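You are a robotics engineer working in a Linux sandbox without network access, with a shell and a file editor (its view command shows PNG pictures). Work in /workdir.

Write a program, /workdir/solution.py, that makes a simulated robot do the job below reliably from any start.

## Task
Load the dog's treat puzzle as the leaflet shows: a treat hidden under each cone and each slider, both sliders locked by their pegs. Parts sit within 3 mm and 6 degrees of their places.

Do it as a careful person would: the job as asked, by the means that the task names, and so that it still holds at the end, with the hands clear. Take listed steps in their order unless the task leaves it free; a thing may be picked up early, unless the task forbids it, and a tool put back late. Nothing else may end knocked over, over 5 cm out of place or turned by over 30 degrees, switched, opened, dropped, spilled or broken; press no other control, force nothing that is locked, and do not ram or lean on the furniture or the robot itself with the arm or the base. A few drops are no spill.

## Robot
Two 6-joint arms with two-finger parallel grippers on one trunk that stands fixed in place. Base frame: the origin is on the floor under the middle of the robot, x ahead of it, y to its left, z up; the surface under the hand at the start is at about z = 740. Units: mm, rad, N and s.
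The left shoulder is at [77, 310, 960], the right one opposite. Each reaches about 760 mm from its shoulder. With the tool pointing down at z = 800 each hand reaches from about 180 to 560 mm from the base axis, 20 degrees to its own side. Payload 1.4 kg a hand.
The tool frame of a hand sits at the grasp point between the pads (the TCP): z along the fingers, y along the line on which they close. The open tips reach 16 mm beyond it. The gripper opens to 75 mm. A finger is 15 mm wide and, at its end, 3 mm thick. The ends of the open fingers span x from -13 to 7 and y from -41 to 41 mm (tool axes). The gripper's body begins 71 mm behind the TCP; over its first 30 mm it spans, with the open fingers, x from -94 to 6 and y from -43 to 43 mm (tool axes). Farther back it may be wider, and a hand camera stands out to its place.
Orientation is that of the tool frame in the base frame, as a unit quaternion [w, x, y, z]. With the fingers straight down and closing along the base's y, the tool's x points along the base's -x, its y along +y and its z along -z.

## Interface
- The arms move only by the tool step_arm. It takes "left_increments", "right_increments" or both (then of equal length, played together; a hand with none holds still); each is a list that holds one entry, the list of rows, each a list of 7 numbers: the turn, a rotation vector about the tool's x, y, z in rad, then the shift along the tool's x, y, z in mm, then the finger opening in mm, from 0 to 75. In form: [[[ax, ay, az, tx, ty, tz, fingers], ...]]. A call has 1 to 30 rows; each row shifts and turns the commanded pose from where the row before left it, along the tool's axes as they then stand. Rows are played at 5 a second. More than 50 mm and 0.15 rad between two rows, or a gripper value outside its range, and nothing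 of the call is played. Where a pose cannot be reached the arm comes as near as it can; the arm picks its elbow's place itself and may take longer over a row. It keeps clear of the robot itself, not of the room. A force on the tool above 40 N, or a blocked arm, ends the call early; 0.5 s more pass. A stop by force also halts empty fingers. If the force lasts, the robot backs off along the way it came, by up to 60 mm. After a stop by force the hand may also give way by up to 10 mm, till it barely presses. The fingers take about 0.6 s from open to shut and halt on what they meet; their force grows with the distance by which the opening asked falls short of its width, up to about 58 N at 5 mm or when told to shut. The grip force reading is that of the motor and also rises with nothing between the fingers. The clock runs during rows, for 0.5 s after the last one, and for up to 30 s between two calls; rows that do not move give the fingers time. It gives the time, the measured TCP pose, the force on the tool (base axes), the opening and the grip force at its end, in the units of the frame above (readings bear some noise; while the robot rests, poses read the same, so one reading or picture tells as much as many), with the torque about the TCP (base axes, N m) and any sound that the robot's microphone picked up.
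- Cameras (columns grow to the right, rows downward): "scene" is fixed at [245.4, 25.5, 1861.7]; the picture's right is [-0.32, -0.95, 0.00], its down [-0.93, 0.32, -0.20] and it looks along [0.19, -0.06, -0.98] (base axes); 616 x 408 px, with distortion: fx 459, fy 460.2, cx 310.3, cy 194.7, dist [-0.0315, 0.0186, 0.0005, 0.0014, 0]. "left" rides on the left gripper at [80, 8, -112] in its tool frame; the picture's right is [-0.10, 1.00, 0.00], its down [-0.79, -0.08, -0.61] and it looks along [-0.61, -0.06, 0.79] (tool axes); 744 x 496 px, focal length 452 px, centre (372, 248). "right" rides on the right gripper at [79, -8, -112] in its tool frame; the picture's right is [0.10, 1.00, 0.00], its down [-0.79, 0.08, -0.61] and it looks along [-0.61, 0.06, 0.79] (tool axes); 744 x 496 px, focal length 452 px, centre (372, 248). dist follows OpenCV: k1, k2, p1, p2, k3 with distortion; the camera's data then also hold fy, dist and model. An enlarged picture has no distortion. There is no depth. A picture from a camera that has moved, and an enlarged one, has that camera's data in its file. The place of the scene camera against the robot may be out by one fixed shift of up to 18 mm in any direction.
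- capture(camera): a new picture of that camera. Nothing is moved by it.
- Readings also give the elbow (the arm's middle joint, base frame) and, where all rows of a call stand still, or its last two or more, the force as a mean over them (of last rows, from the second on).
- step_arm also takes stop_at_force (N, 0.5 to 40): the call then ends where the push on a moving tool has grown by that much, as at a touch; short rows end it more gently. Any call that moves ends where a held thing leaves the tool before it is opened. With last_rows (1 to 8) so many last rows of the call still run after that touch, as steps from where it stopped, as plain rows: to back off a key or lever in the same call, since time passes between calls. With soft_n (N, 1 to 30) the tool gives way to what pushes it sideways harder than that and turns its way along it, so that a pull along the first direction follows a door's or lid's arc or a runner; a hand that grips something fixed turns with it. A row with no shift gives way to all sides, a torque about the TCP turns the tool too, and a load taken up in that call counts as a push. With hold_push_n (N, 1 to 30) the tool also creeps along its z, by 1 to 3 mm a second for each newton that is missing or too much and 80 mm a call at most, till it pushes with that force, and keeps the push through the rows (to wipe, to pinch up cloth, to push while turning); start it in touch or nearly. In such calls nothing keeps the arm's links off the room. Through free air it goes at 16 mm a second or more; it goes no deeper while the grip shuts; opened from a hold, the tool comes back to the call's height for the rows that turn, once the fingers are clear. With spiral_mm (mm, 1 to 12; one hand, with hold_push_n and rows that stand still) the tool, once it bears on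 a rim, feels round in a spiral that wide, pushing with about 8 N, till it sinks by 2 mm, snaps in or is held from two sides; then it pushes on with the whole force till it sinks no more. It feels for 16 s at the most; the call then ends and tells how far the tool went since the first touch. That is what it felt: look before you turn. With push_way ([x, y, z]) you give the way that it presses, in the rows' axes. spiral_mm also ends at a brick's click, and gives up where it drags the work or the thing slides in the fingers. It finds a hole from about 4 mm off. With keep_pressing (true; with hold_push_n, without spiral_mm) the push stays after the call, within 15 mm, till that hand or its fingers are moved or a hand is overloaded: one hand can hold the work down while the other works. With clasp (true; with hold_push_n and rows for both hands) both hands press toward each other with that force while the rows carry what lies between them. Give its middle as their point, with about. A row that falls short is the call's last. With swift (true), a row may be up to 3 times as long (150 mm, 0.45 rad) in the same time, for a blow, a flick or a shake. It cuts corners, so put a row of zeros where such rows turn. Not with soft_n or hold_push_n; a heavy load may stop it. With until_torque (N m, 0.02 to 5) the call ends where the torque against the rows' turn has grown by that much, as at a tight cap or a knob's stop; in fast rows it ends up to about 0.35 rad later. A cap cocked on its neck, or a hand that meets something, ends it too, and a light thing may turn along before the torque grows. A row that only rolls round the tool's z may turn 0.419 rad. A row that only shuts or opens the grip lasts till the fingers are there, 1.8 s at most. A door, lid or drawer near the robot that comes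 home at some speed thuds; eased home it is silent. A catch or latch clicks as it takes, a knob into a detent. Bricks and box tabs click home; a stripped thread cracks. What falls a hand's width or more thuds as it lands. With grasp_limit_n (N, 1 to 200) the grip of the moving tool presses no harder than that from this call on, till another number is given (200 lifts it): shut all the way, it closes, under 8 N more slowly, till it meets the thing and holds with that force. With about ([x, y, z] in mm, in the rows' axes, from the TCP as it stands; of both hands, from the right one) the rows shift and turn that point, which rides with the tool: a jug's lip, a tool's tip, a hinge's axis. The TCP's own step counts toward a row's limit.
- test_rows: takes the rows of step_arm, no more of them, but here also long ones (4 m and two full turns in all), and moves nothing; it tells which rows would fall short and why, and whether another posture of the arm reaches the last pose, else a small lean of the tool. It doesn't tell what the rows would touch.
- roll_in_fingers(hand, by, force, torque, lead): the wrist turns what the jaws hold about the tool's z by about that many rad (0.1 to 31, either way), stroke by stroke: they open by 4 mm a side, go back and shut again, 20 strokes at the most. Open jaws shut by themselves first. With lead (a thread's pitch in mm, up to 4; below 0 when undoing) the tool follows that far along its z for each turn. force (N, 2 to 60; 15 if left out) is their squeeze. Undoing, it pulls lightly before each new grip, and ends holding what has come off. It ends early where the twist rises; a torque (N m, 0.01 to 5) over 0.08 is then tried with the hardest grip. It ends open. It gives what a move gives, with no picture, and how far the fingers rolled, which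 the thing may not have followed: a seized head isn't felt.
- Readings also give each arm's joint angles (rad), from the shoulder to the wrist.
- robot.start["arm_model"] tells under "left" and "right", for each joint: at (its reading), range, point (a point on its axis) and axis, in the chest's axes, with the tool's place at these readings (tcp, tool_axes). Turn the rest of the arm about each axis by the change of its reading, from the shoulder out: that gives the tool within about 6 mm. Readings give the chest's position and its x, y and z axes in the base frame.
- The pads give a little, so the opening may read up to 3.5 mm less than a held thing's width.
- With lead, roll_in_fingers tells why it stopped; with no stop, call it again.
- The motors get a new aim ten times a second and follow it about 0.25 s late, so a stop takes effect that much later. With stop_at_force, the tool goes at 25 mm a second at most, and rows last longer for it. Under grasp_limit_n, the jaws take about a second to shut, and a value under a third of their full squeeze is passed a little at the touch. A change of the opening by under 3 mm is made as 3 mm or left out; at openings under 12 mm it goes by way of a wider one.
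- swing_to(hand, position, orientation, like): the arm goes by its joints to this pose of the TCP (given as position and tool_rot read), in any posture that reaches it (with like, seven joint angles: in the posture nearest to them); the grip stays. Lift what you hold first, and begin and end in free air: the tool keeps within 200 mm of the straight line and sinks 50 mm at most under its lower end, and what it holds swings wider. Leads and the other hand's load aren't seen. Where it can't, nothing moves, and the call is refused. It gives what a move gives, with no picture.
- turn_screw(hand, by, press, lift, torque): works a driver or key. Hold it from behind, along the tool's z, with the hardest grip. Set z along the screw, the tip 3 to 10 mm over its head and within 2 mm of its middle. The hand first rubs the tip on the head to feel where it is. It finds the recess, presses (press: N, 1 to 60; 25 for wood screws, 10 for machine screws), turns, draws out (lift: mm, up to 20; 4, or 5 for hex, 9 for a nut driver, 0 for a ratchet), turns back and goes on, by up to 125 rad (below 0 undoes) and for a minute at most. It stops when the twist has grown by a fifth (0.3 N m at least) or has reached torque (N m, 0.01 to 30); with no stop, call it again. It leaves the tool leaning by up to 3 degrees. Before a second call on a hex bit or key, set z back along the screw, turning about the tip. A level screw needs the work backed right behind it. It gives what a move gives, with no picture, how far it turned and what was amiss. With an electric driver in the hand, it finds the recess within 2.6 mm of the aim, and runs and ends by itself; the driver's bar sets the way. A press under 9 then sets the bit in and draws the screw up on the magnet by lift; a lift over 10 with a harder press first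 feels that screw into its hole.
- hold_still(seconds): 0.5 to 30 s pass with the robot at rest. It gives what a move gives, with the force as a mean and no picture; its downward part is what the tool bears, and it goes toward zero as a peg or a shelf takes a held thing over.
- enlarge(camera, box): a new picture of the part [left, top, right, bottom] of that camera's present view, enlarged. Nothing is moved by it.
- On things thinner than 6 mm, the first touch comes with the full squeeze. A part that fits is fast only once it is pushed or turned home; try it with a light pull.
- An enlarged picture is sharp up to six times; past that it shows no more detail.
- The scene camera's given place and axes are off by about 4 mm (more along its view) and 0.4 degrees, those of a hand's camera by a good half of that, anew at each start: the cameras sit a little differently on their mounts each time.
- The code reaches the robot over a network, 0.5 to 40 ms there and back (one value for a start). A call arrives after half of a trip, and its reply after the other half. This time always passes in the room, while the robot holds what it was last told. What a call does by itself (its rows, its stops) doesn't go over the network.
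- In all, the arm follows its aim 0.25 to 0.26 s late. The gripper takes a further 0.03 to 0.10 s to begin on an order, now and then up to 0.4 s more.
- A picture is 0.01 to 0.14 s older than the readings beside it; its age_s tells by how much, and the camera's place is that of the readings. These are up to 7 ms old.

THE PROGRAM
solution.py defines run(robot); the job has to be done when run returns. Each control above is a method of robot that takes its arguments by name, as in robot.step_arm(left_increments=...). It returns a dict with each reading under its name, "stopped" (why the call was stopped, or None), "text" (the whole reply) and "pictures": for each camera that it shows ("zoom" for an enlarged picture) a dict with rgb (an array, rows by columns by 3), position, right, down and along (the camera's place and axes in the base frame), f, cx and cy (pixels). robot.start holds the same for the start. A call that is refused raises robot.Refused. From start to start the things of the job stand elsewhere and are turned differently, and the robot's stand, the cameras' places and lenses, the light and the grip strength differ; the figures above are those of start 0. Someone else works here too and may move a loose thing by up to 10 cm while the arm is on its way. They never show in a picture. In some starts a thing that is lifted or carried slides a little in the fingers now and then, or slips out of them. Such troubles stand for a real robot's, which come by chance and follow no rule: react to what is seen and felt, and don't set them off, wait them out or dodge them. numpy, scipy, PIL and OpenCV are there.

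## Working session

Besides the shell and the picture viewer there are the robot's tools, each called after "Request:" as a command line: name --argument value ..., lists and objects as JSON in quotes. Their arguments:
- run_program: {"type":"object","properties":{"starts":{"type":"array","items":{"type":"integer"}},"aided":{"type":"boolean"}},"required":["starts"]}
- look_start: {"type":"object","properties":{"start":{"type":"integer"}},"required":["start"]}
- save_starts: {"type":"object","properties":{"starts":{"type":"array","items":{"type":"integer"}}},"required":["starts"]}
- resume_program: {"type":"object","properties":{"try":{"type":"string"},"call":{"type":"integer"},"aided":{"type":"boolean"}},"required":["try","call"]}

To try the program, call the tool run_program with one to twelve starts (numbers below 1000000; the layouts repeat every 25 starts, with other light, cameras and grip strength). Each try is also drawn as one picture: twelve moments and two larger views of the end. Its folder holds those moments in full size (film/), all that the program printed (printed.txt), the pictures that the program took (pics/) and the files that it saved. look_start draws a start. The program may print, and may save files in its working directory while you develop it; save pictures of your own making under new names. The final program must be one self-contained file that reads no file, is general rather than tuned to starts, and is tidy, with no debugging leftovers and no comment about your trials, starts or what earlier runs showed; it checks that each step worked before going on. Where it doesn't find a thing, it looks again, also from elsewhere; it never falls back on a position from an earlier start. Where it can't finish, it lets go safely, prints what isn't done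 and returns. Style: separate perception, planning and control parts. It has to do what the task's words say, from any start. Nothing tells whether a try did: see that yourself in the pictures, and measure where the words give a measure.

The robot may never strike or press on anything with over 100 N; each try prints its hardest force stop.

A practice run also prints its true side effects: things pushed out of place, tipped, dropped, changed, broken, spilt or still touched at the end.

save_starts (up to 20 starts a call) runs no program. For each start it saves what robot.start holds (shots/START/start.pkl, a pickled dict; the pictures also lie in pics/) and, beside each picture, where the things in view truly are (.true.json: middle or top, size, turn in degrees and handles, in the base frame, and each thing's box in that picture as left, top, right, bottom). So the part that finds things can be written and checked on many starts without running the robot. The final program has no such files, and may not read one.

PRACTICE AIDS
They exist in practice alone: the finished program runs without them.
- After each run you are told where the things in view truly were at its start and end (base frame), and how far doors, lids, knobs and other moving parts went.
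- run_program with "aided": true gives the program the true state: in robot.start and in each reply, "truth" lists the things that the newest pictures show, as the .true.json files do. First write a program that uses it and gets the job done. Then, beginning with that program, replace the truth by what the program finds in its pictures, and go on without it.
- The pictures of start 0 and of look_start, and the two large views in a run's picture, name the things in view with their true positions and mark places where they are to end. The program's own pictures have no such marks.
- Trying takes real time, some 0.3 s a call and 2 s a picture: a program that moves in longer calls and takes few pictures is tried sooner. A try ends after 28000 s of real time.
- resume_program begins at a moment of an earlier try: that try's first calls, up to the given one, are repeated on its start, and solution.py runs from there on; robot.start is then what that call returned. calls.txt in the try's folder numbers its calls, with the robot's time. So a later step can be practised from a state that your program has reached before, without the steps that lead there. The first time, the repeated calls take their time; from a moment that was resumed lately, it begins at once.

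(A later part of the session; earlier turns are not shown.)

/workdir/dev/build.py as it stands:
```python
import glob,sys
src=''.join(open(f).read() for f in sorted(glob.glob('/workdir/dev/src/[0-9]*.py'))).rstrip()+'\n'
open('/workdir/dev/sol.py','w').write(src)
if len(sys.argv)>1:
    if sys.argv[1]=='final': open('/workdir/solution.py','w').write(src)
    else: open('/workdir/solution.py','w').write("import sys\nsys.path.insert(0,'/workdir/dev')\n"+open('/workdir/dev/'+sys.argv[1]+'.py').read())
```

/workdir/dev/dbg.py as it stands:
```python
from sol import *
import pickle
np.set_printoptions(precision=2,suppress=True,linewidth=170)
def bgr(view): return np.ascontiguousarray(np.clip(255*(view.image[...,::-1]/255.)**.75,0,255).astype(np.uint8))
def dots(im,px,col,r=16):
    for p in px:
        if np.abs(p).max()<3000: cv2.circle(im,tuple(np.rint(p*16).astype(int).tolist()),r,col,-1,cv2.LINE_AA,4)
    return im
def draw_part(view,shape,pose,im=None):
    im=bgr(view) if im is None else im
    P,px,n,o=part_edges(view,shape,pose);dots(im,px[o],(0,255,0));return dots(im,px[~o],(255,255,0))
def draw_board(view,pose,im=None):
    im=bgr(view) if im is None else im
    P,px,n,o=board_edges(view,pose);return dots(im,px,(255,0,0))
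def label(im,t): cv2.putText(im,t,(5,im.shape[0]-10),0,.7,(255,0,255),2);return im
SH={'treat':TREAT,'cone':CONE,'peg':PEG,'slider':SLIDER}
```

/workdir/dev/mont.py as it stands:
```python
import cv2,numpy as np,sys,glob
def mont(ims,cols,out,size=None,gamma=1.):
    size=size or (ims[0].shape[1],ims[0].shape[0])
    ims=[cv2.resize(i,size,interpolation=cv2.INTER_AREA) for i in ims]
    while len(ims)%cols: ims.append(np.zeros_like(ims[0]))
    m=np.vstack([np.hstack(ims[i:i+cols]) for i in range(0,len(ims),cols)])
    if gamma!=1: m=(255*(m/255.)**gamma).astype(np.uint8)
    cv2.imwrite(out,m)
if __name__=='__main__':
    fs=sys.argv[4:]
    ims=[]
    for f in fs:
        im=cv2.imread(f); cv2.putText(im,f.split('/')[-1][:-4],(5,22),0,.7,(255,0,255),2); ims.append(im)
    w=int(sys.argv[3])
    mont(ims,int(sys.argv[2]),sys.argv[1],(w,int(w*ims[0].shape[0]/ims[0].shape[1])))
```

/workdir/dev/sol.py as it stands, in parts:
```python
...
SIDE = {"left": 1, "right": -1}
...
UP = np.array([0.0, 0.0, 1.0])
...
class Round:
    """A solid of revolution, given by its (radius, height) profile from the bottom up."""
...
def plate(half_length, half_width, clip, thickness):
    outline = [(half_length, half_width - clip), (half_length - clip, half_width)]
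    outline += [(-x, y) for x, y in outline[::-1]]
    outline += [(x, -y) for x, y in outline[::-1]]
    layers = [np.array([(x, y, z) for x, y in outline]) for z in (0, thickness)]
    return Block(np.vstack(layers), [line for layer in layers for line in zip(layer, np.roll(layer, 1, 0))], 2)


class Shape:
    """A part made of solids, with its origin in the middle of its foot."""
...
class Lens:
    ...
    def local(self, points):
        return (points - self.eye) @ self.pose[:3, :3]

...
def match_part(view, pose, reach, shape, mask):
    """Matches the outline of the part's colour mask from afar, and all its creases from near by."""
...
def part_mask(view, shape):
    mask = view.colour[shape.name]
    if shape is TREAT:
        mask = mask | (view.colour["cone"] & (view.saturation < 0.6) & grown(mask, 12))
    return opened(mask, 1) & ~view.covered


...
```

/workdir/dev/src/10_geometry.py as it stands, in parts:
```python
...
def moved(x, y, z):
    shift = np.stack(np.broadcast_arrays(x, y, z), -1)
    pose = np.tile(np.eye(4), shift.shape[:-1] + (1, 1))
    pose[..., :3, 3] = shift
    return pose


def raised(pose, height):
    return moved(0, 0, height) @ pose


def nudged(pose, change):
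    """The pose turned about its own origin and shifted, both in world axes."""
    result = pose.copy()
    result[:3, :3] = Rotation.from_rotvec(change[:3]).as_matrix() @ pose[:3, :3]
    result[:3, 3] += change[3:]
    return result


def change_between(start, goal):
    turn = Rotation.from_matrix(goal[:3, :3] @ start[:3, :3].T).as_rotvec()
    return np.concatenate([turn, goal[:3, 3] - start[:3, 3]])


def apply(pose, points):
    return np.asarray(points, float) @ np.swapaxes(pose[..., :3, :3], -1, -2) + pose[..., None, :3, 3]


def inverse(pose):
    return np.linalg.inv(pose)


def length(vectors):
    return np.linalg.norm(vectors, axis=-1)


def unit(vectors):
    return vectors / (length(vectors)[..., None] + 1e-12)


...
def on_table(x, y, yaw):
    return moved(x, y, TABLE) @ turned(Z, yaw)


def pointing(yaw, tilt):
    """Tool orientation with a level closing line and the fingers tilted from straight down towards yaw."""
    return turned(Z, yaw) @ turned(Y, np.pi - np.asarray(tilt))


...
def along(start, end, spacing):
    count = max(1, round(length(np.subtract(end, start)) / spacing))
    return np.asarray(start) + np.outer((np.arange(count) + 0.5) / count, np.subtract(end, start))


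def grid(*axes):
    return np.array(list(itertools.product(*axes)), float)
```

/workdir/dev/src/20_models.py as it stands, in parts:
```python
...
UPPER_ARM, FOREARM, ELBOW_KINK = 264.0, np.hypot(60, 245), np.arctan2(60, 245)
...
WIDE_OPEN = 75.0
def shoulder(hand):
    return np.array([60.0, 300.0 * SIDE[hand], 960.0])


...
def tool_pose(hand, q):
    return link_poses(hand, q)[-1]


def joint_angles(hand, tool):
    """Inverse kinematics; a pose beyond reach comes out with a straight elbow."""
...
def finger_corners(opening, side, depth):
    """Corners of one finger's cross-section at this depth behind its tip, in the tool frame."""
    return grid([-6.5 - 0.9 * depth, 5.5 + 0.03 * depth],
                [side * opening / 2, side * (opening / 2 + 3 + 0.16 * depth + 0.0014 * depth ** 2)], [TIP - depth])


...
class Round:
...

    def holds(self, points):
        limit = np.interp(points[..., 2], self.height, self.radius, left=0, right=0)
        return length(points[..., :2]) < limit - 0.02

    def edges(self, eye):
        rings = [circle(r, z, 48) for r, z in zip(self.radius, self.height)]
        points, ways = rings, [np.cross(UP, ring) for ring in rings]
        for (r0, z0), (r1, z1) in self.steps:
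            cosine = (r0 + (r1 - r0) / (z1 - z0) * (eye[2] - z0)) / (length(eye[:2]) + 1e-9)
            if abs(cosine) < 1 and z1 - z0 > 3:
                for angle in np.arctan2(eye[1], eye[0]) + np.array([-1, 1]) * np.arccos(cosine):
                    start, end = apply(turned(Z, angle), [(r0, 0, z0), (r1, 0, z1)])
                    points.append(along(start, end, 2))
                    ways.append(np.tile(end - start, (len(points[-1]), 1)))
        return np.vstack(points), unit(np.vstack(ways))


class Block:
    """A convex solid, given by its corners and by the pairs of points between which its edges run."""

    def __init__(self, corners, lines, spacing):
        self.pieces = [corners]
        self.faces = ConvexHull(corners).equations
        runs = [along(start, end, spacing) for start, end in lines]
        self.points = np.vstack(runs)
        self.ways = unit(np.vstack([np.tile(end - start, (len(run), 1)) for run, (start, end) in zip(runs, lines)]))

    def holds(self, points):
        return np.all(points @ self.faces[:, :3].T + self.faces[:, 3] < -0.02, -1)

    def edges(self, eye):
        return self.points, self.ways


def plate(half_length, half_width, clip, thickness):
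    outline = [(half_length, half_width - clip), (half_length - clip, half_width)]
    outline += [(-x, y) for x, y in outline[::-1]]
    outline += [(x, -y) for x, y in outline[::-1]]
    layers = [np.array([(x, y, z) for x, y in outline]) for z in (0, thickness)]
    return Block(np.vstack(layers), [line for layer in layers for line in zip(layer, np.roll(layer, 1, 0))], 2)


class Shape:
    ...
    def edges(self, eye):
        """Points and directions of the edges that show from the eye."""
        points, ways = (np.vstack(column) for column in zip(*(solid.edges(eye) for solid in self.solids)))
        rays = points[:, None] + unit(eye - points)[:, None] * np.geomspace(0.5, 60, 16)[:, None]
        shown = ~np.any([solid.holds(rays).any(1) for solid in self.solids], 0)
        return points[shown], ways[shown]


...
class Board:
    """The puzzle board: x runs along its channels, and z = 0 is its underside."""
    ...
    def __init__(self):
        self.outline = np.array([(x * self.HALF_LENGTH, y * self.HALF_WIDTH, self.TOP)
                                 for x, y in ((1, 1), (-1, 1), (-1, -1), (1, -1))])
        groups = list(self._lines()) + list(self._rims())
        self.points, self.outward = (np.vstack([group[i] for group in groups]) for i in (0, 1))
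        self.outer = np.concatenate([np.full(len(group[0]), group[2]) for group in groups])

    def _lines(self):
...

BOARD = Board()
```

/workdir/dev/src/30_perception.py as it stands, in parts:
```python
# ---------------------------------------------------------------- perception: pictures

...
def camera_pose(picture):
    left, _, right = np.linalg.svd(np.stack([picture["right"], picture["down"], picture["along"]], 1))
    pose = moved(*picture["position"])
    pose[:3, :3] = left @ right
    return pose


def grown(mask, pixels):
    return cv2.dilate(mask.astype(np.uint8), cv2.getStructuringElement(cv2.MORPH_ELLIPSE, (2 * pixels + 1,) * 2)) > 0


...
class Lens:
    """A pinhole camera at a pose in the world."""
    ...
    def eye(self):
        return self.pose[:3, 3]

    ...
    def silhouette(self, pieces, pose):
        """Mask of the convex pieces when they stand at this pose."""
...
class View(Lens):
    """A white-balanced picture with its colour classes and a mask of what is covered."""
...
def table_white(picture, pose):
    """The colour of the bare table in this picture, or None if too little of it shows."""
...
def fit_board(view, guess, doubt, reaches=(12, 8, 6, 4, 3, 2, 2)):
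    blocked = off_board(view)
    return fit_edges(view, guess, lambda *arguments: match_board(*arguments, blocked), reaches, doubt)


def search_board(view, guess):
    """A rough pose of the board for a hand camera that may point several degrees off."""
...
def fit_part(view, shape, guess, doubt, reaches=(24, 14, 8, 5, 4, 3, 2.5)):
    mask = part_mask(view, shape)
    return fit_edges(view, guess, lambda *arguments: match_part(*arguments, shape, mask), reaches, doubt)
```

View /tmp/m.png

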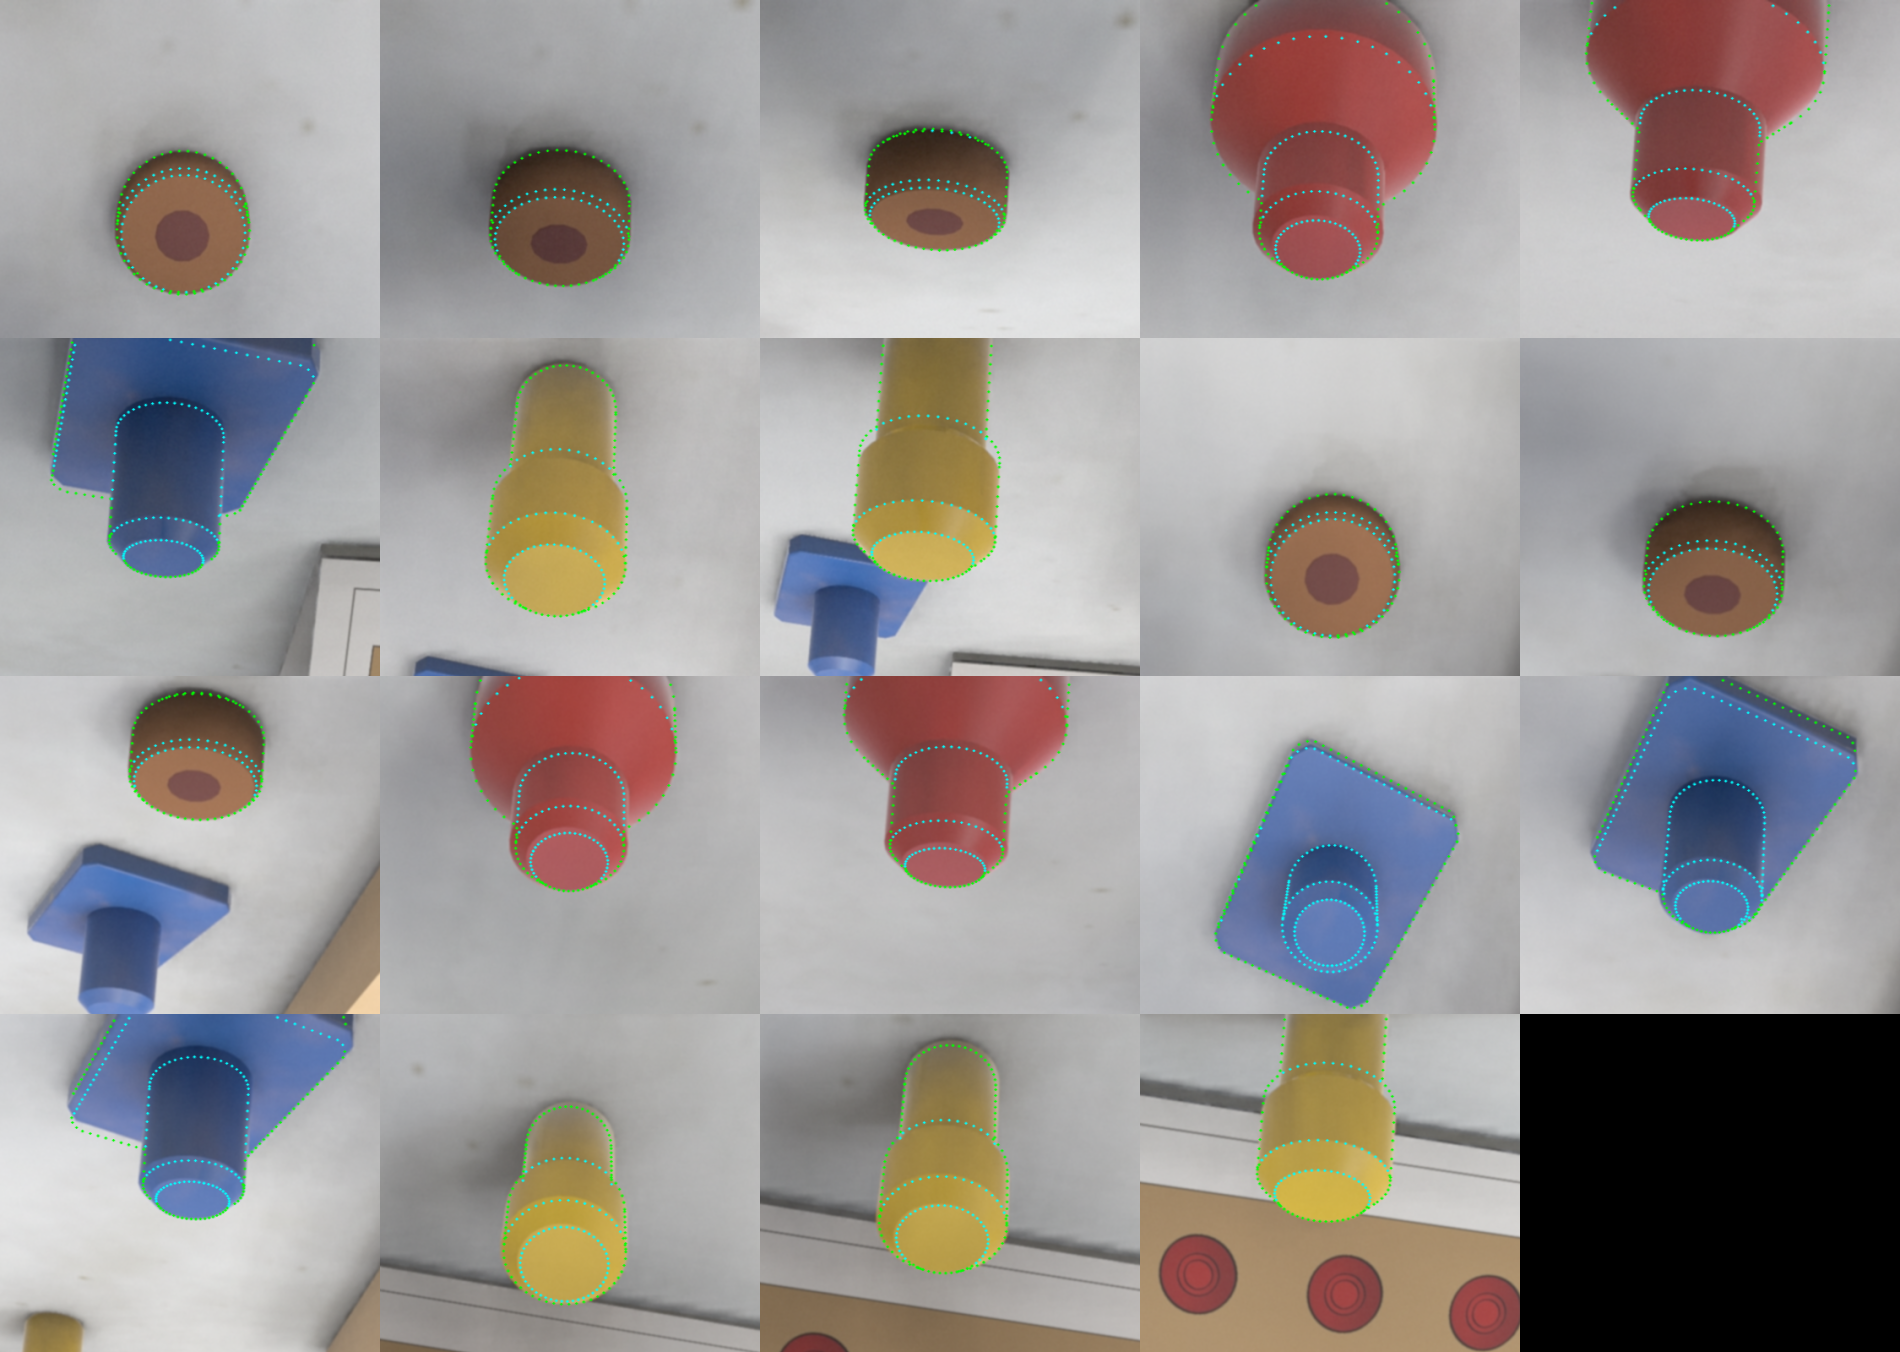

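```bash
cd /workdir/dev/src
python3 - <<'E'
s=open('20_models.py').read()
s=s.replace('''    def holds(self, points):
        limit = np.interp(points[..., 2], self.height, self.radius, left=0, right=0)
        return length(points[..., :2]) < limit - 0.02
''','''    def distance(self, points):
        """Roughly how far the points lie outside; below zero inside."""
        out, up = length(points[..., :2]), points[..., 2]
        return np.min([np.maximum(out - np.interp(up, (z0, z1), (r0, r1)), np.maximum(z0 - up, up - z1))
                       for (r0, z0), (r1, z1) in self.steps], 0)
''')
s=s.replace('''    def holds(self, points):
        return np.all(points @ self.faces[:, :3].T + self.faces[:, 3] < -0.02, -1)
''','''    def distance(self, points):
        return np.max(points @ self.faces[:, :3].T + self.faces[:, 3], -1)
''')
s=s.replace('''    def __init__(self, corners, lines, spacing):
        self.pieces = [corners]
        self.faces = ConvexHull(corners).equations
        runs = [along(start, end, spacing) for start, end in lines]
        self.points = np.vstack(runs)
        self.ways = unit(np.vstack([np.tile(end - start, (len(run), 1)) for run, (start, end) in zip(runs, lines)]))
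''','''    def __init__(self, corners, lines=(), spacing=2.0):
        self.pieces = [np.asarray(corners, float)]
        self.faces = np.unique(ConvexHull(corners).equations.round(5), axis=0)
        samples = [(point, end - start) for start, end in lines for point in along(start, end, spacing)]
        self.points, self.ways = np.reshape(samples, (-1, 2, 3)).swapaxes(0, 1)
''')
s=s.replace("        return self.points, self.ways\n","        return self.points, unit(self.ways)\n")
s=s.replace("np.roll(layer, 1, 0))], 2)","np.roll(layer, 1, 0))])")
s=s.replace('''    def edges(self, eye):
        """Points and directions''','''    def distance(self, points):
        return np.min([solid.distance(points) for solid in self.solids], 0)

    def edges(self, eye):
        """Points and directions''')
s=s.replace("shown = ~np.any([solid.holds(rays).any(1) for solid in self.solids], 0)","shown = self.distance(rays).min(1) > -0.02")
s=s.replace('''        groups = list(self._lines())''','''        self.block = Block(np.vstack([self.outline, self.outline * (1, 1, 0)]))
        groups = list(self._lines())''')
s=s.replace('''BOARD = Board()
''','''BOARD = Board()
PLATFORM = Block(grid([-150, 165], [-435, 435], [800, 858]))
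''')
open('20_models.py','w').write(s)
E
cat > 35_calibration.py <<'E'
# ---------------------------------------------------------------- perception: where the hands truly are

class Calibration:
    """Maps joint readings to true tool poses in the scene camera's frame, learnt from what the hand cameras see."""
    ARM_DOUBT = np.concatenate([np.radians([1.2, 2, 2, 3, 1.5, 3]), np.radians([0.7] * 6), [2.0] * 3])
    DOUBT = np.concatenate([ARM_DOUBT, ARM_DOUBT, [9.0, 9.0, 2.0]])

    def __init__(self):
        self.errors = np.zeros(len(self.DOUBT))
        self.sightings = {hand: [] for hand in SIDE}

    def _errors_of(self, hand, errors):
        own = errors[:15] if hand == "left" else errors[15:30]
        return own[:6], own[6:12], own[12:], errors[30:]

    def true_pose(self, hand, q, errors=None):
        offsets, sag, reach, frame = self._errors_of(hand, self.errors if errors is None else errors)
        pose = tool_pose(hand, q + offsets)
        pose[..., :3, 3] = (tool_pose(hand, q + offsets + sag) @ moved(*reach))[..., :3, 3] + frame
        return pose

    def true_joints(self, hand, pose):
        return joint_angles(hand, moved(*-self.errors[30:]) @ pose)

    def read_joints(self, hand, pose):
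        """The joint readings at which the tool truly has this pose."""
        offsets = self._errors_of(hand, self.errors)[0]
        aim = pose.copy()
        for _ in range(3):
            q = self.true_joints(hand, aim) - offsets
            aim[..., :3, 3] += pose[..., :3, 3] - self.true_pose(hand, q)[..., :3, 3]
        return q

    def learn(self, hand, q, seen, known, doubt):
        """Takes in points, as the hand saw them under the present mapping and as the scene camera knows them."""
        in_tool = apply(inverse(self.true_pose(hand, q)), seen)
        self.sightings[hand] += [np.concatenate([q, a, b, doubt]) for a, b in zip(in_tool, known)]
        tables = {name: np.array(rows) for name, rows in self.sightings.items() if rows}

        def misfit(scaled):
            gaps = [(apply(self.true_pose(name, rows[:, :6], scaled * self.DOUBT), rows[:, None, 6:9])[:, 0]
                     - rows[:, 9:12]) / rows[:, 12:] for name, rows in tables.items()]
            gaps = np.vstack(gaps).ravel()
            return np.concatenate([gaps / (1 + (gaps / 3) ** 2) ** 0.25, scaled])

        self.errors = least_squares(misfit, self.errors / self.DOUBT, max_nfev=15).x * self.DOUBT


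E
cat > 50_arm.py <<'E'
# ---------------------------------------------------------------- control: one arm

class Arm:
    """Moves one arm to true poses and looks through its camera."""

    def __init__(self, robot, hand, calibration):
        self.robot, self.hand, self.calibration = robot, hand, calibration
        self.reply = robot.start
        self.command = self.reading
        self.opening = WIDE_OPEN
        self.mount = inverse(self.reading) @ camera_pose(robot.start["pictures"][hand])
        self.whites = []

    def read(self, name):
        return self.reply[f"{self.hand}_{name}"]

    @property
    def reading(self):
        pose = moved(*self.read("position"))
        pose[:3, :3] = Rotation.from_quat(np.roll(self.read("tool_rot"), -1)).as_matrix()
        return pose

    @property
    def joints(self):
        return joint_angles(self.hand, self.reading)

    @property
    def pose(self):
        return self.calibration.true_pose(self.hand, self.joints)

    def play(self, commands, **options):
        """Plays one row for each commanded pose; tells whether all of them ran."""
        for first in range(0, len(commands), 30):
            rows = []
            for command in commands[first:first + 30]:
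                step = inverse(self.command) @ command
                row = [*Rotation.from_matrix(step[:3, :3]).as_rotvec(), *step[:3, 3], self.opening]
                rows.append([float(value) for value in row])
                self.command = command
            self.reply = self.robot.step_arm(**{f"{self.hand}_increments": [rows]}, **options)
            if self.reply["stopped"]:
                self.command = self.reading
                return False
        return True

    def wait(self, rows=2, **options):
        return self.play([self.command] * rows, **options)

    def set_opening(self, opening, **options):
        self.opening = float(opening)
        return self.wait(3, **options)

    def follow(self, path, stride=25.0, rest=0, **options):
        """Goes along a path of joint readings, more slowly where the elbow is nearly straight."""
        poses = tool_pose(self.hand, path)
        stretch = 1 / np.sin(np.maximum(path[:, 2] - ELBOW_KINK, 0.1) / 2)
        turns = Rotation.from_matrix(np.swapaxes(poses[1:, :3, :3], 1, 2) @ poses[:-1, :3, :3]).magnitude()
        effort = np.max([length(np.diff(poses[:, :3, 3], axis=0)) / stride, turns / 0.09,
                         np.abs(np.diff(path, axis=0)).max(1) / 0.11, np.abs(np.diff(stretch)) / 0.15], 0)
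        effort = np.concatenate([[0], np.cumsum(effort + 1e-9)])
        count = int(effort[-1]) + 1
        marks = np.append(np.arange(0.5, count), [count] * (1 + rest)) * effort[-1] / count
        rows = np.stack([np.interp(marks, effort, column) for column in path.T], 1)
        return self.play(list(tool_pose(self.hand, rows)), **options)

    def move(self, goal, stride=10.0, rest=1, **options):
        """Goes straight to a true pose."""
        return self.follow(self.calibration.read_joints(self.hand, straight(self.pose, goal)), stride, rest, **options)

    def view(self, picture):
        pose = self.pose @ self.mount
        view = View(picture, pose, np.median(self.whites, 0) if self.whites else np.ones(3))
        fingers = [np.vstack([finger_corners(self.read("width"), side, depth) for depth in (0, 70)]) for side in (1, -1)]
        body = grid([-94, 8], [-70, 70], [-52, -70])
        view.covered = grown(view.silhouette(fingers + [body], self.pose), int(view.focal / 110))
        return view

    def look(self):
        picture = self.robot.capture(camera=self.hand)["pictures"][self.hand]
        white = table_white(picture, self.pose @ self.mount)
        if white is not None:
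            self.whites.append(white)
        return self.view(picture)

    def look_closely(self, points):
        """An enlarged view that holds these points."""
        lens = Lens(self.robot.start["pictures"][self.hand], self.pose @ self.mount)
        return self.view(enlarged(self.robot, self.hand, lens, points))


E
cat >> 30_perception.py <<'E'
def enlarged(robot, camera, lens, points):
    pixels = np.clip(lens.pixels(points), 0, lens.size)
    low, high = pixels.min(0), pixels.max(0)
    half = lens.size / 2 * np.clip(np.max((high - low) / lens.size), 1 / 6, 1)
    middle = np.clip((low + high) / 2, half, lens.size - half)
    box = [int(round(value)) for value in (*(middle - half), *(middle + half))]
    return robot.enlarge(camera=camera, box=box)["pictures"]["zoom"]


E
cat > 40_planning.py <<'E'
# ---------------------------------------------------------------- planning

def straight(start, goal, count=12):
    change = change_between(start, goal)
    return np.array([nudged(start, change * share) for share in np.linspace(0, 1, count)])


E
cd ..; python3 build.py
cat > e1.py <<'E'
from dbg import *
import time
def run(robot):
    cal=Calibration();arms={h:Arm(robot,h,cal) for h in SIDE};log={}
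    def swing(a,goal,**k): return a.follow(np.linspace(a.joints,cal.read_joints(a.hand,goal),20),**k)
    for h,a in arms.items(): swing(a,moved(200,520*SIDE[h],1000)@pointing(.8*SIDE[h],0))
    c=robot.capture(camera='scene');truth=c['truth'];log['truth']=truth
    log['tiles']=[robot.enlarge(camera='scene',box=b)['pictures']['zoom'] for b in ([0,0,616,408],[0,0,324,215],[292,0,616,215],[0,193,324,408],[292,193,616,408])]
    def T(name,i=0):
        t=[t for t in robot.capture(camera='scene')['truth'] if name in t['name'] and t['centre'][1]<(900 if name=='board' else -200)][i];return on_table(*t['centre'][:2],np.radians(t['yaw']))
    P={n:T(n) for n in ('cone','peg','slider','treat','board')};B=P['board']
    log['fing']=[]
    for h in ('left','right'):
        a=arms[h];s=shoulder(h);yaw=np.arctan2(*(B[:2,3]-s[:2])[::-1]);d=np.array([np.cos(yaw),np.sin(yaw)])
        for k,(back,side,z,tilt,dy) in enumerate(((130,0,890,0,0),(150,50,850,.25,-.3),(120,-60,840,.45,.35))):
            r=min(length(B[:2,3]-s[:2])-back,440+tilt*150);p=s[:2]+d*r+side*np.array([-d[1],d[0]])
            swing(a,moved(*p,z)@pointing(yaw+dy,tilt),rest=4);v=a.look()
            g=search_board(v,B);f=fit_board(v,g,[.05]*3+[20]*3)
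            if f.share<.5: B=T('board');g=search_board(v,B);f=fit_board(v,g,[.05]*3+[20]*3)
            print(h,k,f.matched,f.expected,change_between(B,f.pose)*[57,57,57,1,1,1])
            cv2.imwrite(f'b_{h}{k}.png',draw_board(v,f.pose))
            if f.share>.5: cal.learn(h,a.joints,apply(f.pose,BOARD.outline),apply(B,BOARD.outline),[2,2,.7])
        swing(a,moved(330,250*SIDE[h],900)@pointing(-.2*SIDE[h],0),rest=2)
        for w in (75,40,10):
            a.set_opening(w);v=a.look()
            for side in ((1,),(-1,)) if w>50 else ((1,-1),):
                pts=np.vstack([finger_corners(w,q,d) for q in side for d in (-6,25)])
                lens=Lens(robot.start['pictures'][h],a.pose@a.mount)
                log['fing'].append((h,a.read('width'),side,a.mount.copy(),enlarged(robot,h,lens,apply(a.pose,pts))))
        a.set_opening(75)
        if h=='left': swing(a,moved(200,520,1000)@pointing(.8,0))
    print(cal.errors*np.r_[[57]*12,[1]*3,[57]*12,[1]*6])
    log['side']=[]
    for n in ('treat','peg','cone','slider'):
        G=P[n];sh=SH[n];yaw=np.arctan2(*(G[:2,3]-s[:2])[::-1]);d=np.array([np.cos(yaw),np.sin(yaw),0])
        for tilt,z,back in ((.2,75,45),(.55,60,50),(.85,{'treat':30}.get(n,42),50)):
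            if n=='slider' and tilt<.5: back=110
            goal=moved(*(G[:3,3]-back*d+z*UP))@pointing(yaw,tilt)
            a.move(raised(a.pose,max(0,860-a.pose[2,3])),15);swing(a,raised(goal,860-goal[2,3]));a.move(goal,rest=6)
            a.look();pts=apply(G,sh.corners*1.25);lens=Lens(robot.start['pictures'][h],a.pose@a.mount);pic=enlarged(robot,h,lens,pts);v=a.view(pic)
            f=fit_part(v,sh,G,[.01,.01,.1,8,8,8],(60,40,24,14,8,5,4,3,2.5));print(n,f.matched,f.expected,change_between(G,f.pose)*[57,57,57,1,1,1])
            log['side'].append((n,pic,v.pose,np.median(a.whites,0),v.covered,f.pose,G))
    a.move(raised(a.pose,80),15)
    swing(a,moved(480,-200,860)@pointing(.2,.3),rest=2)
    for ax in (0,1,2):
        o=[];r0=a.reading;c0=a.command
        for k in (.3,.6,.9,1.2,1.5,2,3,4,3.5,3,2.5,2,1.5,1,0,-1,-2,0):
            a.play([moved(*np.eye(3)[ax]*k)@c0]*2);o.append((a.reading-r0)[:3,3])
        print(ax,np.array(o).T.round(1))
    pickle.dump(log,open('log.pkl','wb'))
E
python3 build.py e1; python3 -c "import e1"
```

```text
(no output)
```

Request:
run_program --starts '[25]' --aided true

```text
start 25: the program ran to its end; ended at 274 s after 177 calls; force stops 0; side effects: none; picture: runs/010_start25/film.png
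truly, at the start (base frame, mm): puzzle board middle [509.0, -101.0, 756.0], turned -173.0 degrees; round dog treat middle [400.0, 80.0, 746.0], turned 7.0 degrees; round dog treat middle [316.0, 102.0, 746.0], turned 156.0 degrees; round dog treat middle [504.0, 226.0, 746.0], turned 102.0 degrees; round dog treat middle [436.0, -370.0, 746.0], turned 73.0 degrees; round dog treat middle [370.0, -400.0, 746.0], turned 121.0 degrees; puzzle cone middle [495.0, 86.0, 764.0], turned 66.0 degrees; puzzle cone middle [522.0, 163.0, 764.0], turned -75.0 degrees; puzzle cone middle [530.0, -473.0, 764.0], turned 51.0 degrees; puzzle slider middle [630.0, 67.0, 756.0], turned -99.0 degrees; locking peg middle [594.0, 189.0, 765.0], turned -15.0 degrees; puzzle slider middle [694.0, -287.0, 756.0], turned -8.0 degrees; locking peg middle [569.0, -272.0, 765.0], turned -97.0 degrees
truly, at the end (base frame, mm): puzzle board middle [509.0, -101.0, 756.0], turned -173.0 degrees; round dog treat middle [400.0, 80.0, 746.0], turned 7.0 degrees; round dog treat middle [316.0, 102.0, 746.0], turned 156.0 degrees; round dog treat middle [504.0, 226.0, 746.0], turned 102.0 degrees; round dog treat middle [436.0, -370.0, 746.0], turned 73.0 degrees; round dog treat middle [370.0, -400.0, 746.0], turned 121.0 degrees; puzzle cone middle [495.0, 86.0, 764.0], turned 66.0 degrees; puzzle cone middle [522.0, 163.0, 764.0], turned -75.0 degrees; puzzle cone middle [530.0, -473.0, 764.0], turned 51.0 degrees; puzzle slider middle [630.0, 67.0, 756.0], turned -99.0 degrees; locking peg middle [594.0, 189.0, 765.0], turned -15.0 degrees; puzzle slider middle [694.0, -287.0, 756.0], turned -8.0 degrees; locking peg middle [569.0, -272.0, 765.0], turned -97.0 degrees; puzzle leaflet middle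 [824.0, -30.0, 873.0], turned -86.0 degrees
left 0 248 256 [-0.87  0.17 -3.33 -4.84 -7.93  4.09]
left 1 270 284 [-0.27 -0.21  0.19  1.64  0.38  0.3 ]
left 2 433 465 [ 0.22 -0.12  0.15 -1.68  0.06  0.84]
right 0 351 367 [ 0.41  1.04  0.8  -1.34 -4.08  0.28]
right 1 329 334 [ 0.36  0.04  0.24 -2.48  1.14 -0.39]
right 2 446 461 [ 0.02  0.06  0.02  1.09  0.51 -0.37]
[-0.35  0.13 -0.11  0.56 -0.74 -3.55  0.34  0.22  0.19  0.24  0.08 -0.06 -1.17 -0.66  0.24  0.22 -0.24  0.42 -0.91  0.89  1.02  0.47  0.04  0.12  0.02 -0.22  0.21 -0.88
  2.23  0.51  1.29 -1.62 -0.  ]
treat 61 130 [ 0.09  0.02 -0.    6.68 -0.75 -5.98]
treat 55 127 [ 0.05 -0.09 -0.    5.75  0.12 -3.06]
treat 69 128 [-0.32 -0.5   0.01  4.67 -0.16  0.63]
peg 69 173 [-0.08 -0.23 -0.04  4.43  3.49 -1.33]
peg 98 184 [-0.02 -0.4  -0.01  3.62  2.74 -0.55]
peg 87 190 [-0.06 -0.47 -0.03  2.01  2.87  1.18]
cone 75 206 [ 0.01  0.08  0.    6.54  0.54 -1.18]
cone 72 217 [-0.01 -0.06 -0.    3.9   0.38  0.42]
cone 114 217 [-0.51 -0.5  -0.03  2.93  1.54  1.64]
slider 162 263 [ 0.29 -0.37 -0.21  6.74  1.01 -0.68]
slider 124 259 [-0.18 -0.08 -0.71  8.27  2.19 -2.41]
slider 124 254 [-0.05 -0.36 -1.3   3.47  1.66  1.01]
0 [[ 0.   0.1  0.8  1.1  1.1  2.3  2.3  3.7  3.8  3.5  1.9  1.9  0.4  0.4 -0.4 -1.8 -2.6 -0.7]
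 [ 0.   0.   0.4  0.   0.   0.2  0.2 -0.2 -0.2  0.2 -0.3 -0.3 -0.2 -0.2 -0.1 -0.2 -0.9 -0.5]
 [ 0.   0.   0.9  1.   1.1  1.3  1.3  0.7  0.7  0.8  0.2  0.2 -0.6 -0.6 -0.3 -0.2  0.   1. ]]
1 [[ 1.   1.   0.7  0.7  0.6  1.   0.7  1.1  1.1  0.8  0.9  0.9  0.2  0.6  0.5  0.6  0.6  0.4]
 [ 0.3  0.3  1.2  1.2  1.2  2.1  3.6  4.5  4.5  3.6  3.4  3.4  2.5  1.7  0.6 -0.7 -0.8  0.2]
 [ 0.4  0.4  0.   0.   0.   0.1  0.3  0.8  0.8 -0.2 -0.1 -0.1 -0.4 -0.3 -0.6 -0.8 -0.5 -0.7]]
2 [[ 0.6  0.7  0.7  0.8  0.6  0.6  0.2  0.4  0.5  0.4  0.4  0.4  0.4  0.4  0.4  0.3 -0.1  0.4]
 [ 0.2  0.2  0.2 -0.1  0.3  0.3  0.2 -0.2 -0.2  0.2 -0.2  0.3  0.3  0.1  0.5  0.   0.3  0.2]
 [ 0.7  0.8  0.8  1.2  1.6  1.6  2.4  3.3  3.4  3.4  3.2  2.8  2.8  2.2  1.6  0.4 -0.9  0.1]]
```

```bash
cd /workdir/dev; python3 - <<'E'
from dbg import *
from mont import mont
L=pickle.load(open('../runs/010_start25/log.pkl','rb'))
ims=[]
for n,pic,pose,w,cov,fp,G in L['side'][2::3]:
    v=View(pic,pose,w);v.covered=cov;ims.append(draw_part(v,SH[n],fp))
for h,w,side,m,pic in L['fing'][4:]:
    v=View(pic,m,np.ones(3));im=bgr(v)
    for s in (1,-1):
        for d in (0,6,14,24): dots(im,v.pixels(finger_corners(w,s,d)),(0,255,0),40)
    ims.append(label(im,str(w)))
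mont(ims,2,'/tmp/m.png')
E
```

```text
(no output)
```

View /tmp/m.png

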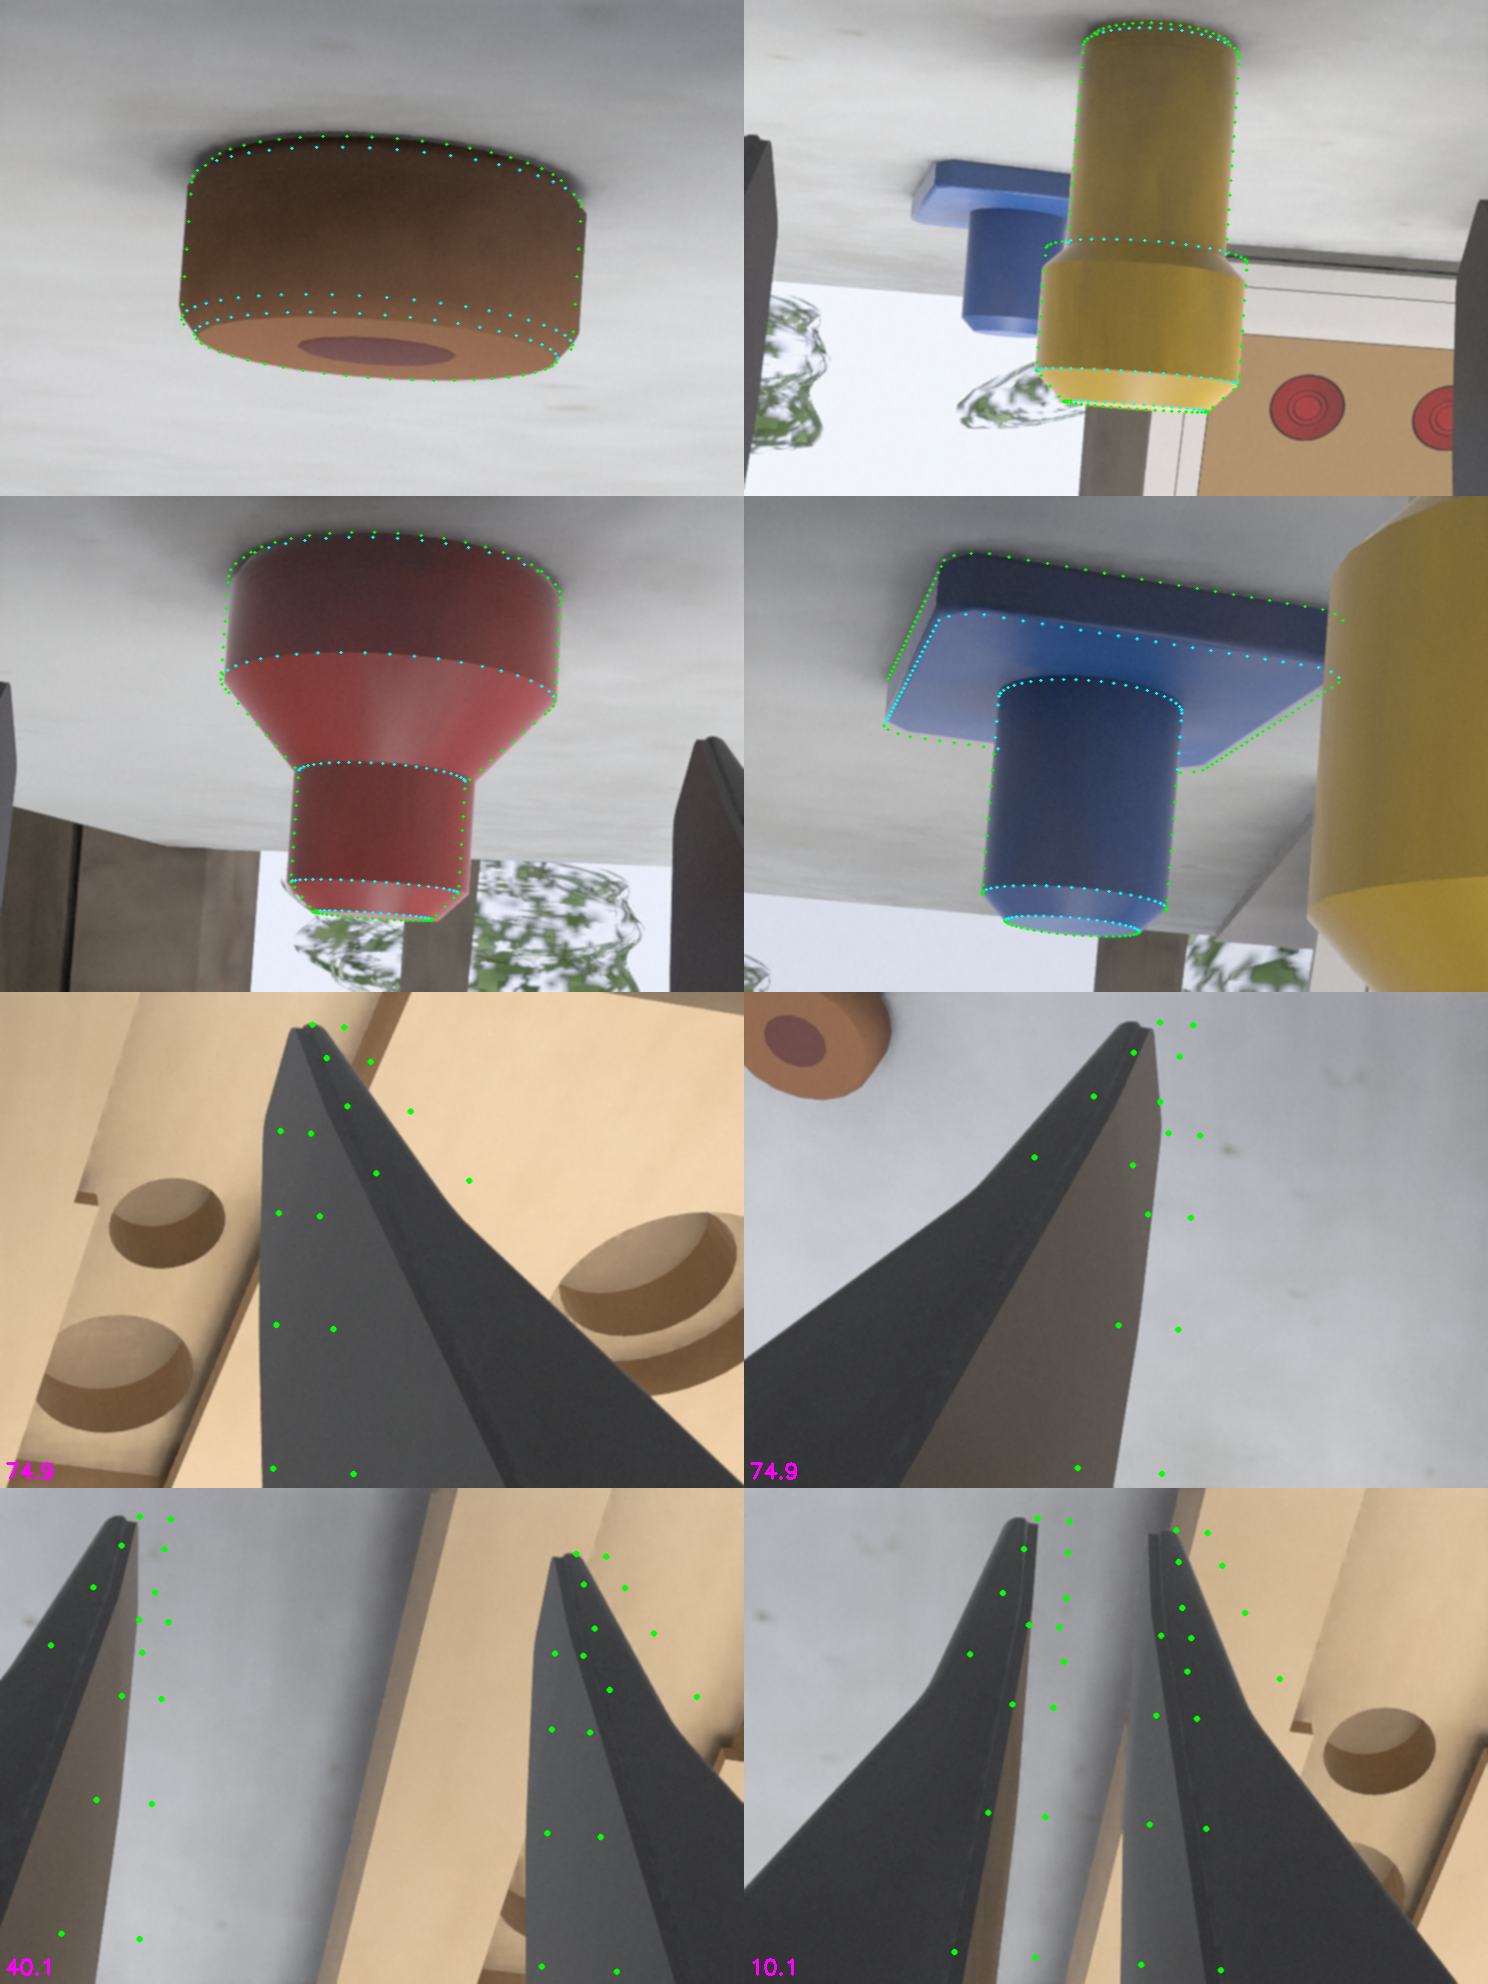

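```bash
cd /workdir/dev; cat > t2.py <<'E'
from dbg import *
import sol
from mont import mont
V={n:[] for n in SH}
for run in ('009_start25','009_start30'):
  for t,h,r,pic,z,tr in pickle.load(open(f'../runs/{run}/log.pkl','rb')):
    n=t['name'].split()[-1];cp=camera_pose(pic);V[n].append([View(z,cp,table_white(pic,cp)),on_table(*t['centre'][:2],np.radians(t['yaw'])),.02])
for n,pic,pose,w,cov,fp,G in pickle.load(open('../runs/010_start25/log.pkl','rb'))['side']:
    v=View(pic,pose,w);v.covered=cov;V[n].append([v,fp,.006])
init={'treat':[(12.8,0),(13.9,1.2),(13.9,10.8),(12.8,12)],'cone':[(22.5,0),(24,1.5),(24,16),(13,28),(13,44),(9,48)],'peg':[(9.5,0),(11,1.5),(11,30),(14,33),(14,47),(10,51)],'slider':[(11,6.3),(11,30),(8,33)]}
ims=[]
for n,prof in init.items():
    prof=np.array(prof,float);pl=np.array([28,22,3,6.3])
    def mk(): return Shape(n,*([plate(*pl)] if n=='slider' else []),Round(*map(tuple,prof)))
    def set_():
        s=mk();sol.TREAT=s if n=='treat' else sol.TREAT;return s
    sh=set_()
    for e in V[n]: e[1]=fit_part(e[0],sh,e[1],[e[2],e[2],.1,15,15,15],(60,40,24,14,8,5,4)).pose
    for reach in (4,4,4,3,3,2.5,2.5):
        A=[];b=[];m=len(prof)*2+3;N=m+6*len(V[n]);rows=[];cnt=np.zeros(len(prof))
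        for i,(v,G,sg) in enumerate(V[n]):
            P,nr,off,w=match_part(v,G,reach,sh,part_mask(v,sh));ok=w>0;P,nr,off,w=P[ok],nr[ok],off[ok],w[ok]
            loc=v.local(P);sl=v.focal*(np.column_stack([nr,-np.sum(nr*loc[:,:2],1)/loc[:,2]])/loc[:,2:])@v.pose[:3,:3].T
            J=np.zeros((len(P),N));J[:,m+6*i:m+6*i+6]=np.hstack([np.cross(P-G[:3,3],sl),sl])
            Q=apply(inverse(G),P);s=sl@G[:3,:3];rho=length(Q[:,:2])
            for k in range(len(P)):
                if n=='slider' and rho[k]>15:
                    if abs(Q[k,0])>pl[0]-.01: J[k,m-3]=s[k,0]*np.sign(Q[k,0])
                    elif abs(Q[k,1])>pl[1]-.01: J[k,m-2]=s[k,1]*np.sign(Q[k,1])
                    else: w[k]=0
                    J[k,m-1]=s[k,2]*(Q[k,2]>1);continue
                sr=s[k,:2]@Q[k,:2]/rho[k]
                for j in range(len(prof)):
                    t=np.interp(Q[k,2],prof[:,1],np.eye(len(prof))[j]);J[k,2*j]=t*sr;J[k,2*j+1]=t*s[k,2];cnt[j]+=t*w[k]
            A.append(J);b.append(off);rows.append(w)
        A=np.vstack(A);b=np.concatenate(b);w=np.concatenate(rows)
        pr=np.r_[[.5]*m,np.concatenate([[.004,.004,.05,3,3,3] for e in V[n]])]
        H=np.diag(pr**-2.);g=np.zeros(N)
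        def pin(j,val,cur): H[j,j]+=1e6;g[j]+=1e6*(val-cur)
        top=2*len(prof)-1
        if n=='treat': pin(4,13.9,prof[2,0]);pin(top,12,prof[-1,1])
        if n=='cone': pin(4,24,prof[2,0]);pin(top,48,prof[-1,1])
        if n=='peg': pin(8,14,prof[4,0]);pin(top,51,prof[-1,1])
        if n=='slider': pin(m-3,28,pl[0]);pin(top,33,prof[-1,1])
        x=np.zeros(N)
        for it in range(5):
            W=w/(1+((b-A@x)/(.3*reach))**2)**2;x=np.linalg.solve(A.T@(A*W[:,None])+H,A.T@(W*b)+g)
        prof+=x[:m-3].reshape(-1,2);pl[[0,1,3]]+=x[m-3:m];sh=set_()
        for i,e in enumerate(V[n]): e[1]=nudged(e[1],x[m+6*i:m+6*i+6])
    print(n,prof.tolist().__repr__()[:0],prof.round(2).tolist(),cnt.round(),pl,np.median(np.abs(b-A@x)).round(2))
    for v,G,_ in V[n][-3:]: ims.append(draw_part(v,sh,G))
mont(ims,3,'/tmp/m.png',size=(640,427))
E
python3 t2.py
```

```text
treat  [[12.47, 0.08], [13.89, 1.86], [13.9, 10.08], [12.4, 12.0]] [ 86. 206. 225. 352.] [28.  22.   3.   6.3] 0.3
cone  [[21.4, -0.93], [22.76, 0.36], [24.0, 15.6], [13.07, 27.76], [13.06, 43.9], [9.08, 48.0]] [ 26.  67. 262. 224. 283. 302.] [28.  22.   3.   6.3] 0.2
peg  [[8.58, -0.76], [9.8, 0.22], [11.09, 29.83], [13.94, 32.79], [14.0, 46.93], [10.02, 51.0]] [ 24.  54.  86. 172. 310. 315.] [28.  22.   3.   6.3] 0.2
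slider  [[11.11, 5.86], [11.06, 29.89], [8.08, 33.0]] [209. 290. 243.] [28.   21.73  3.    5.72] 0.26
```

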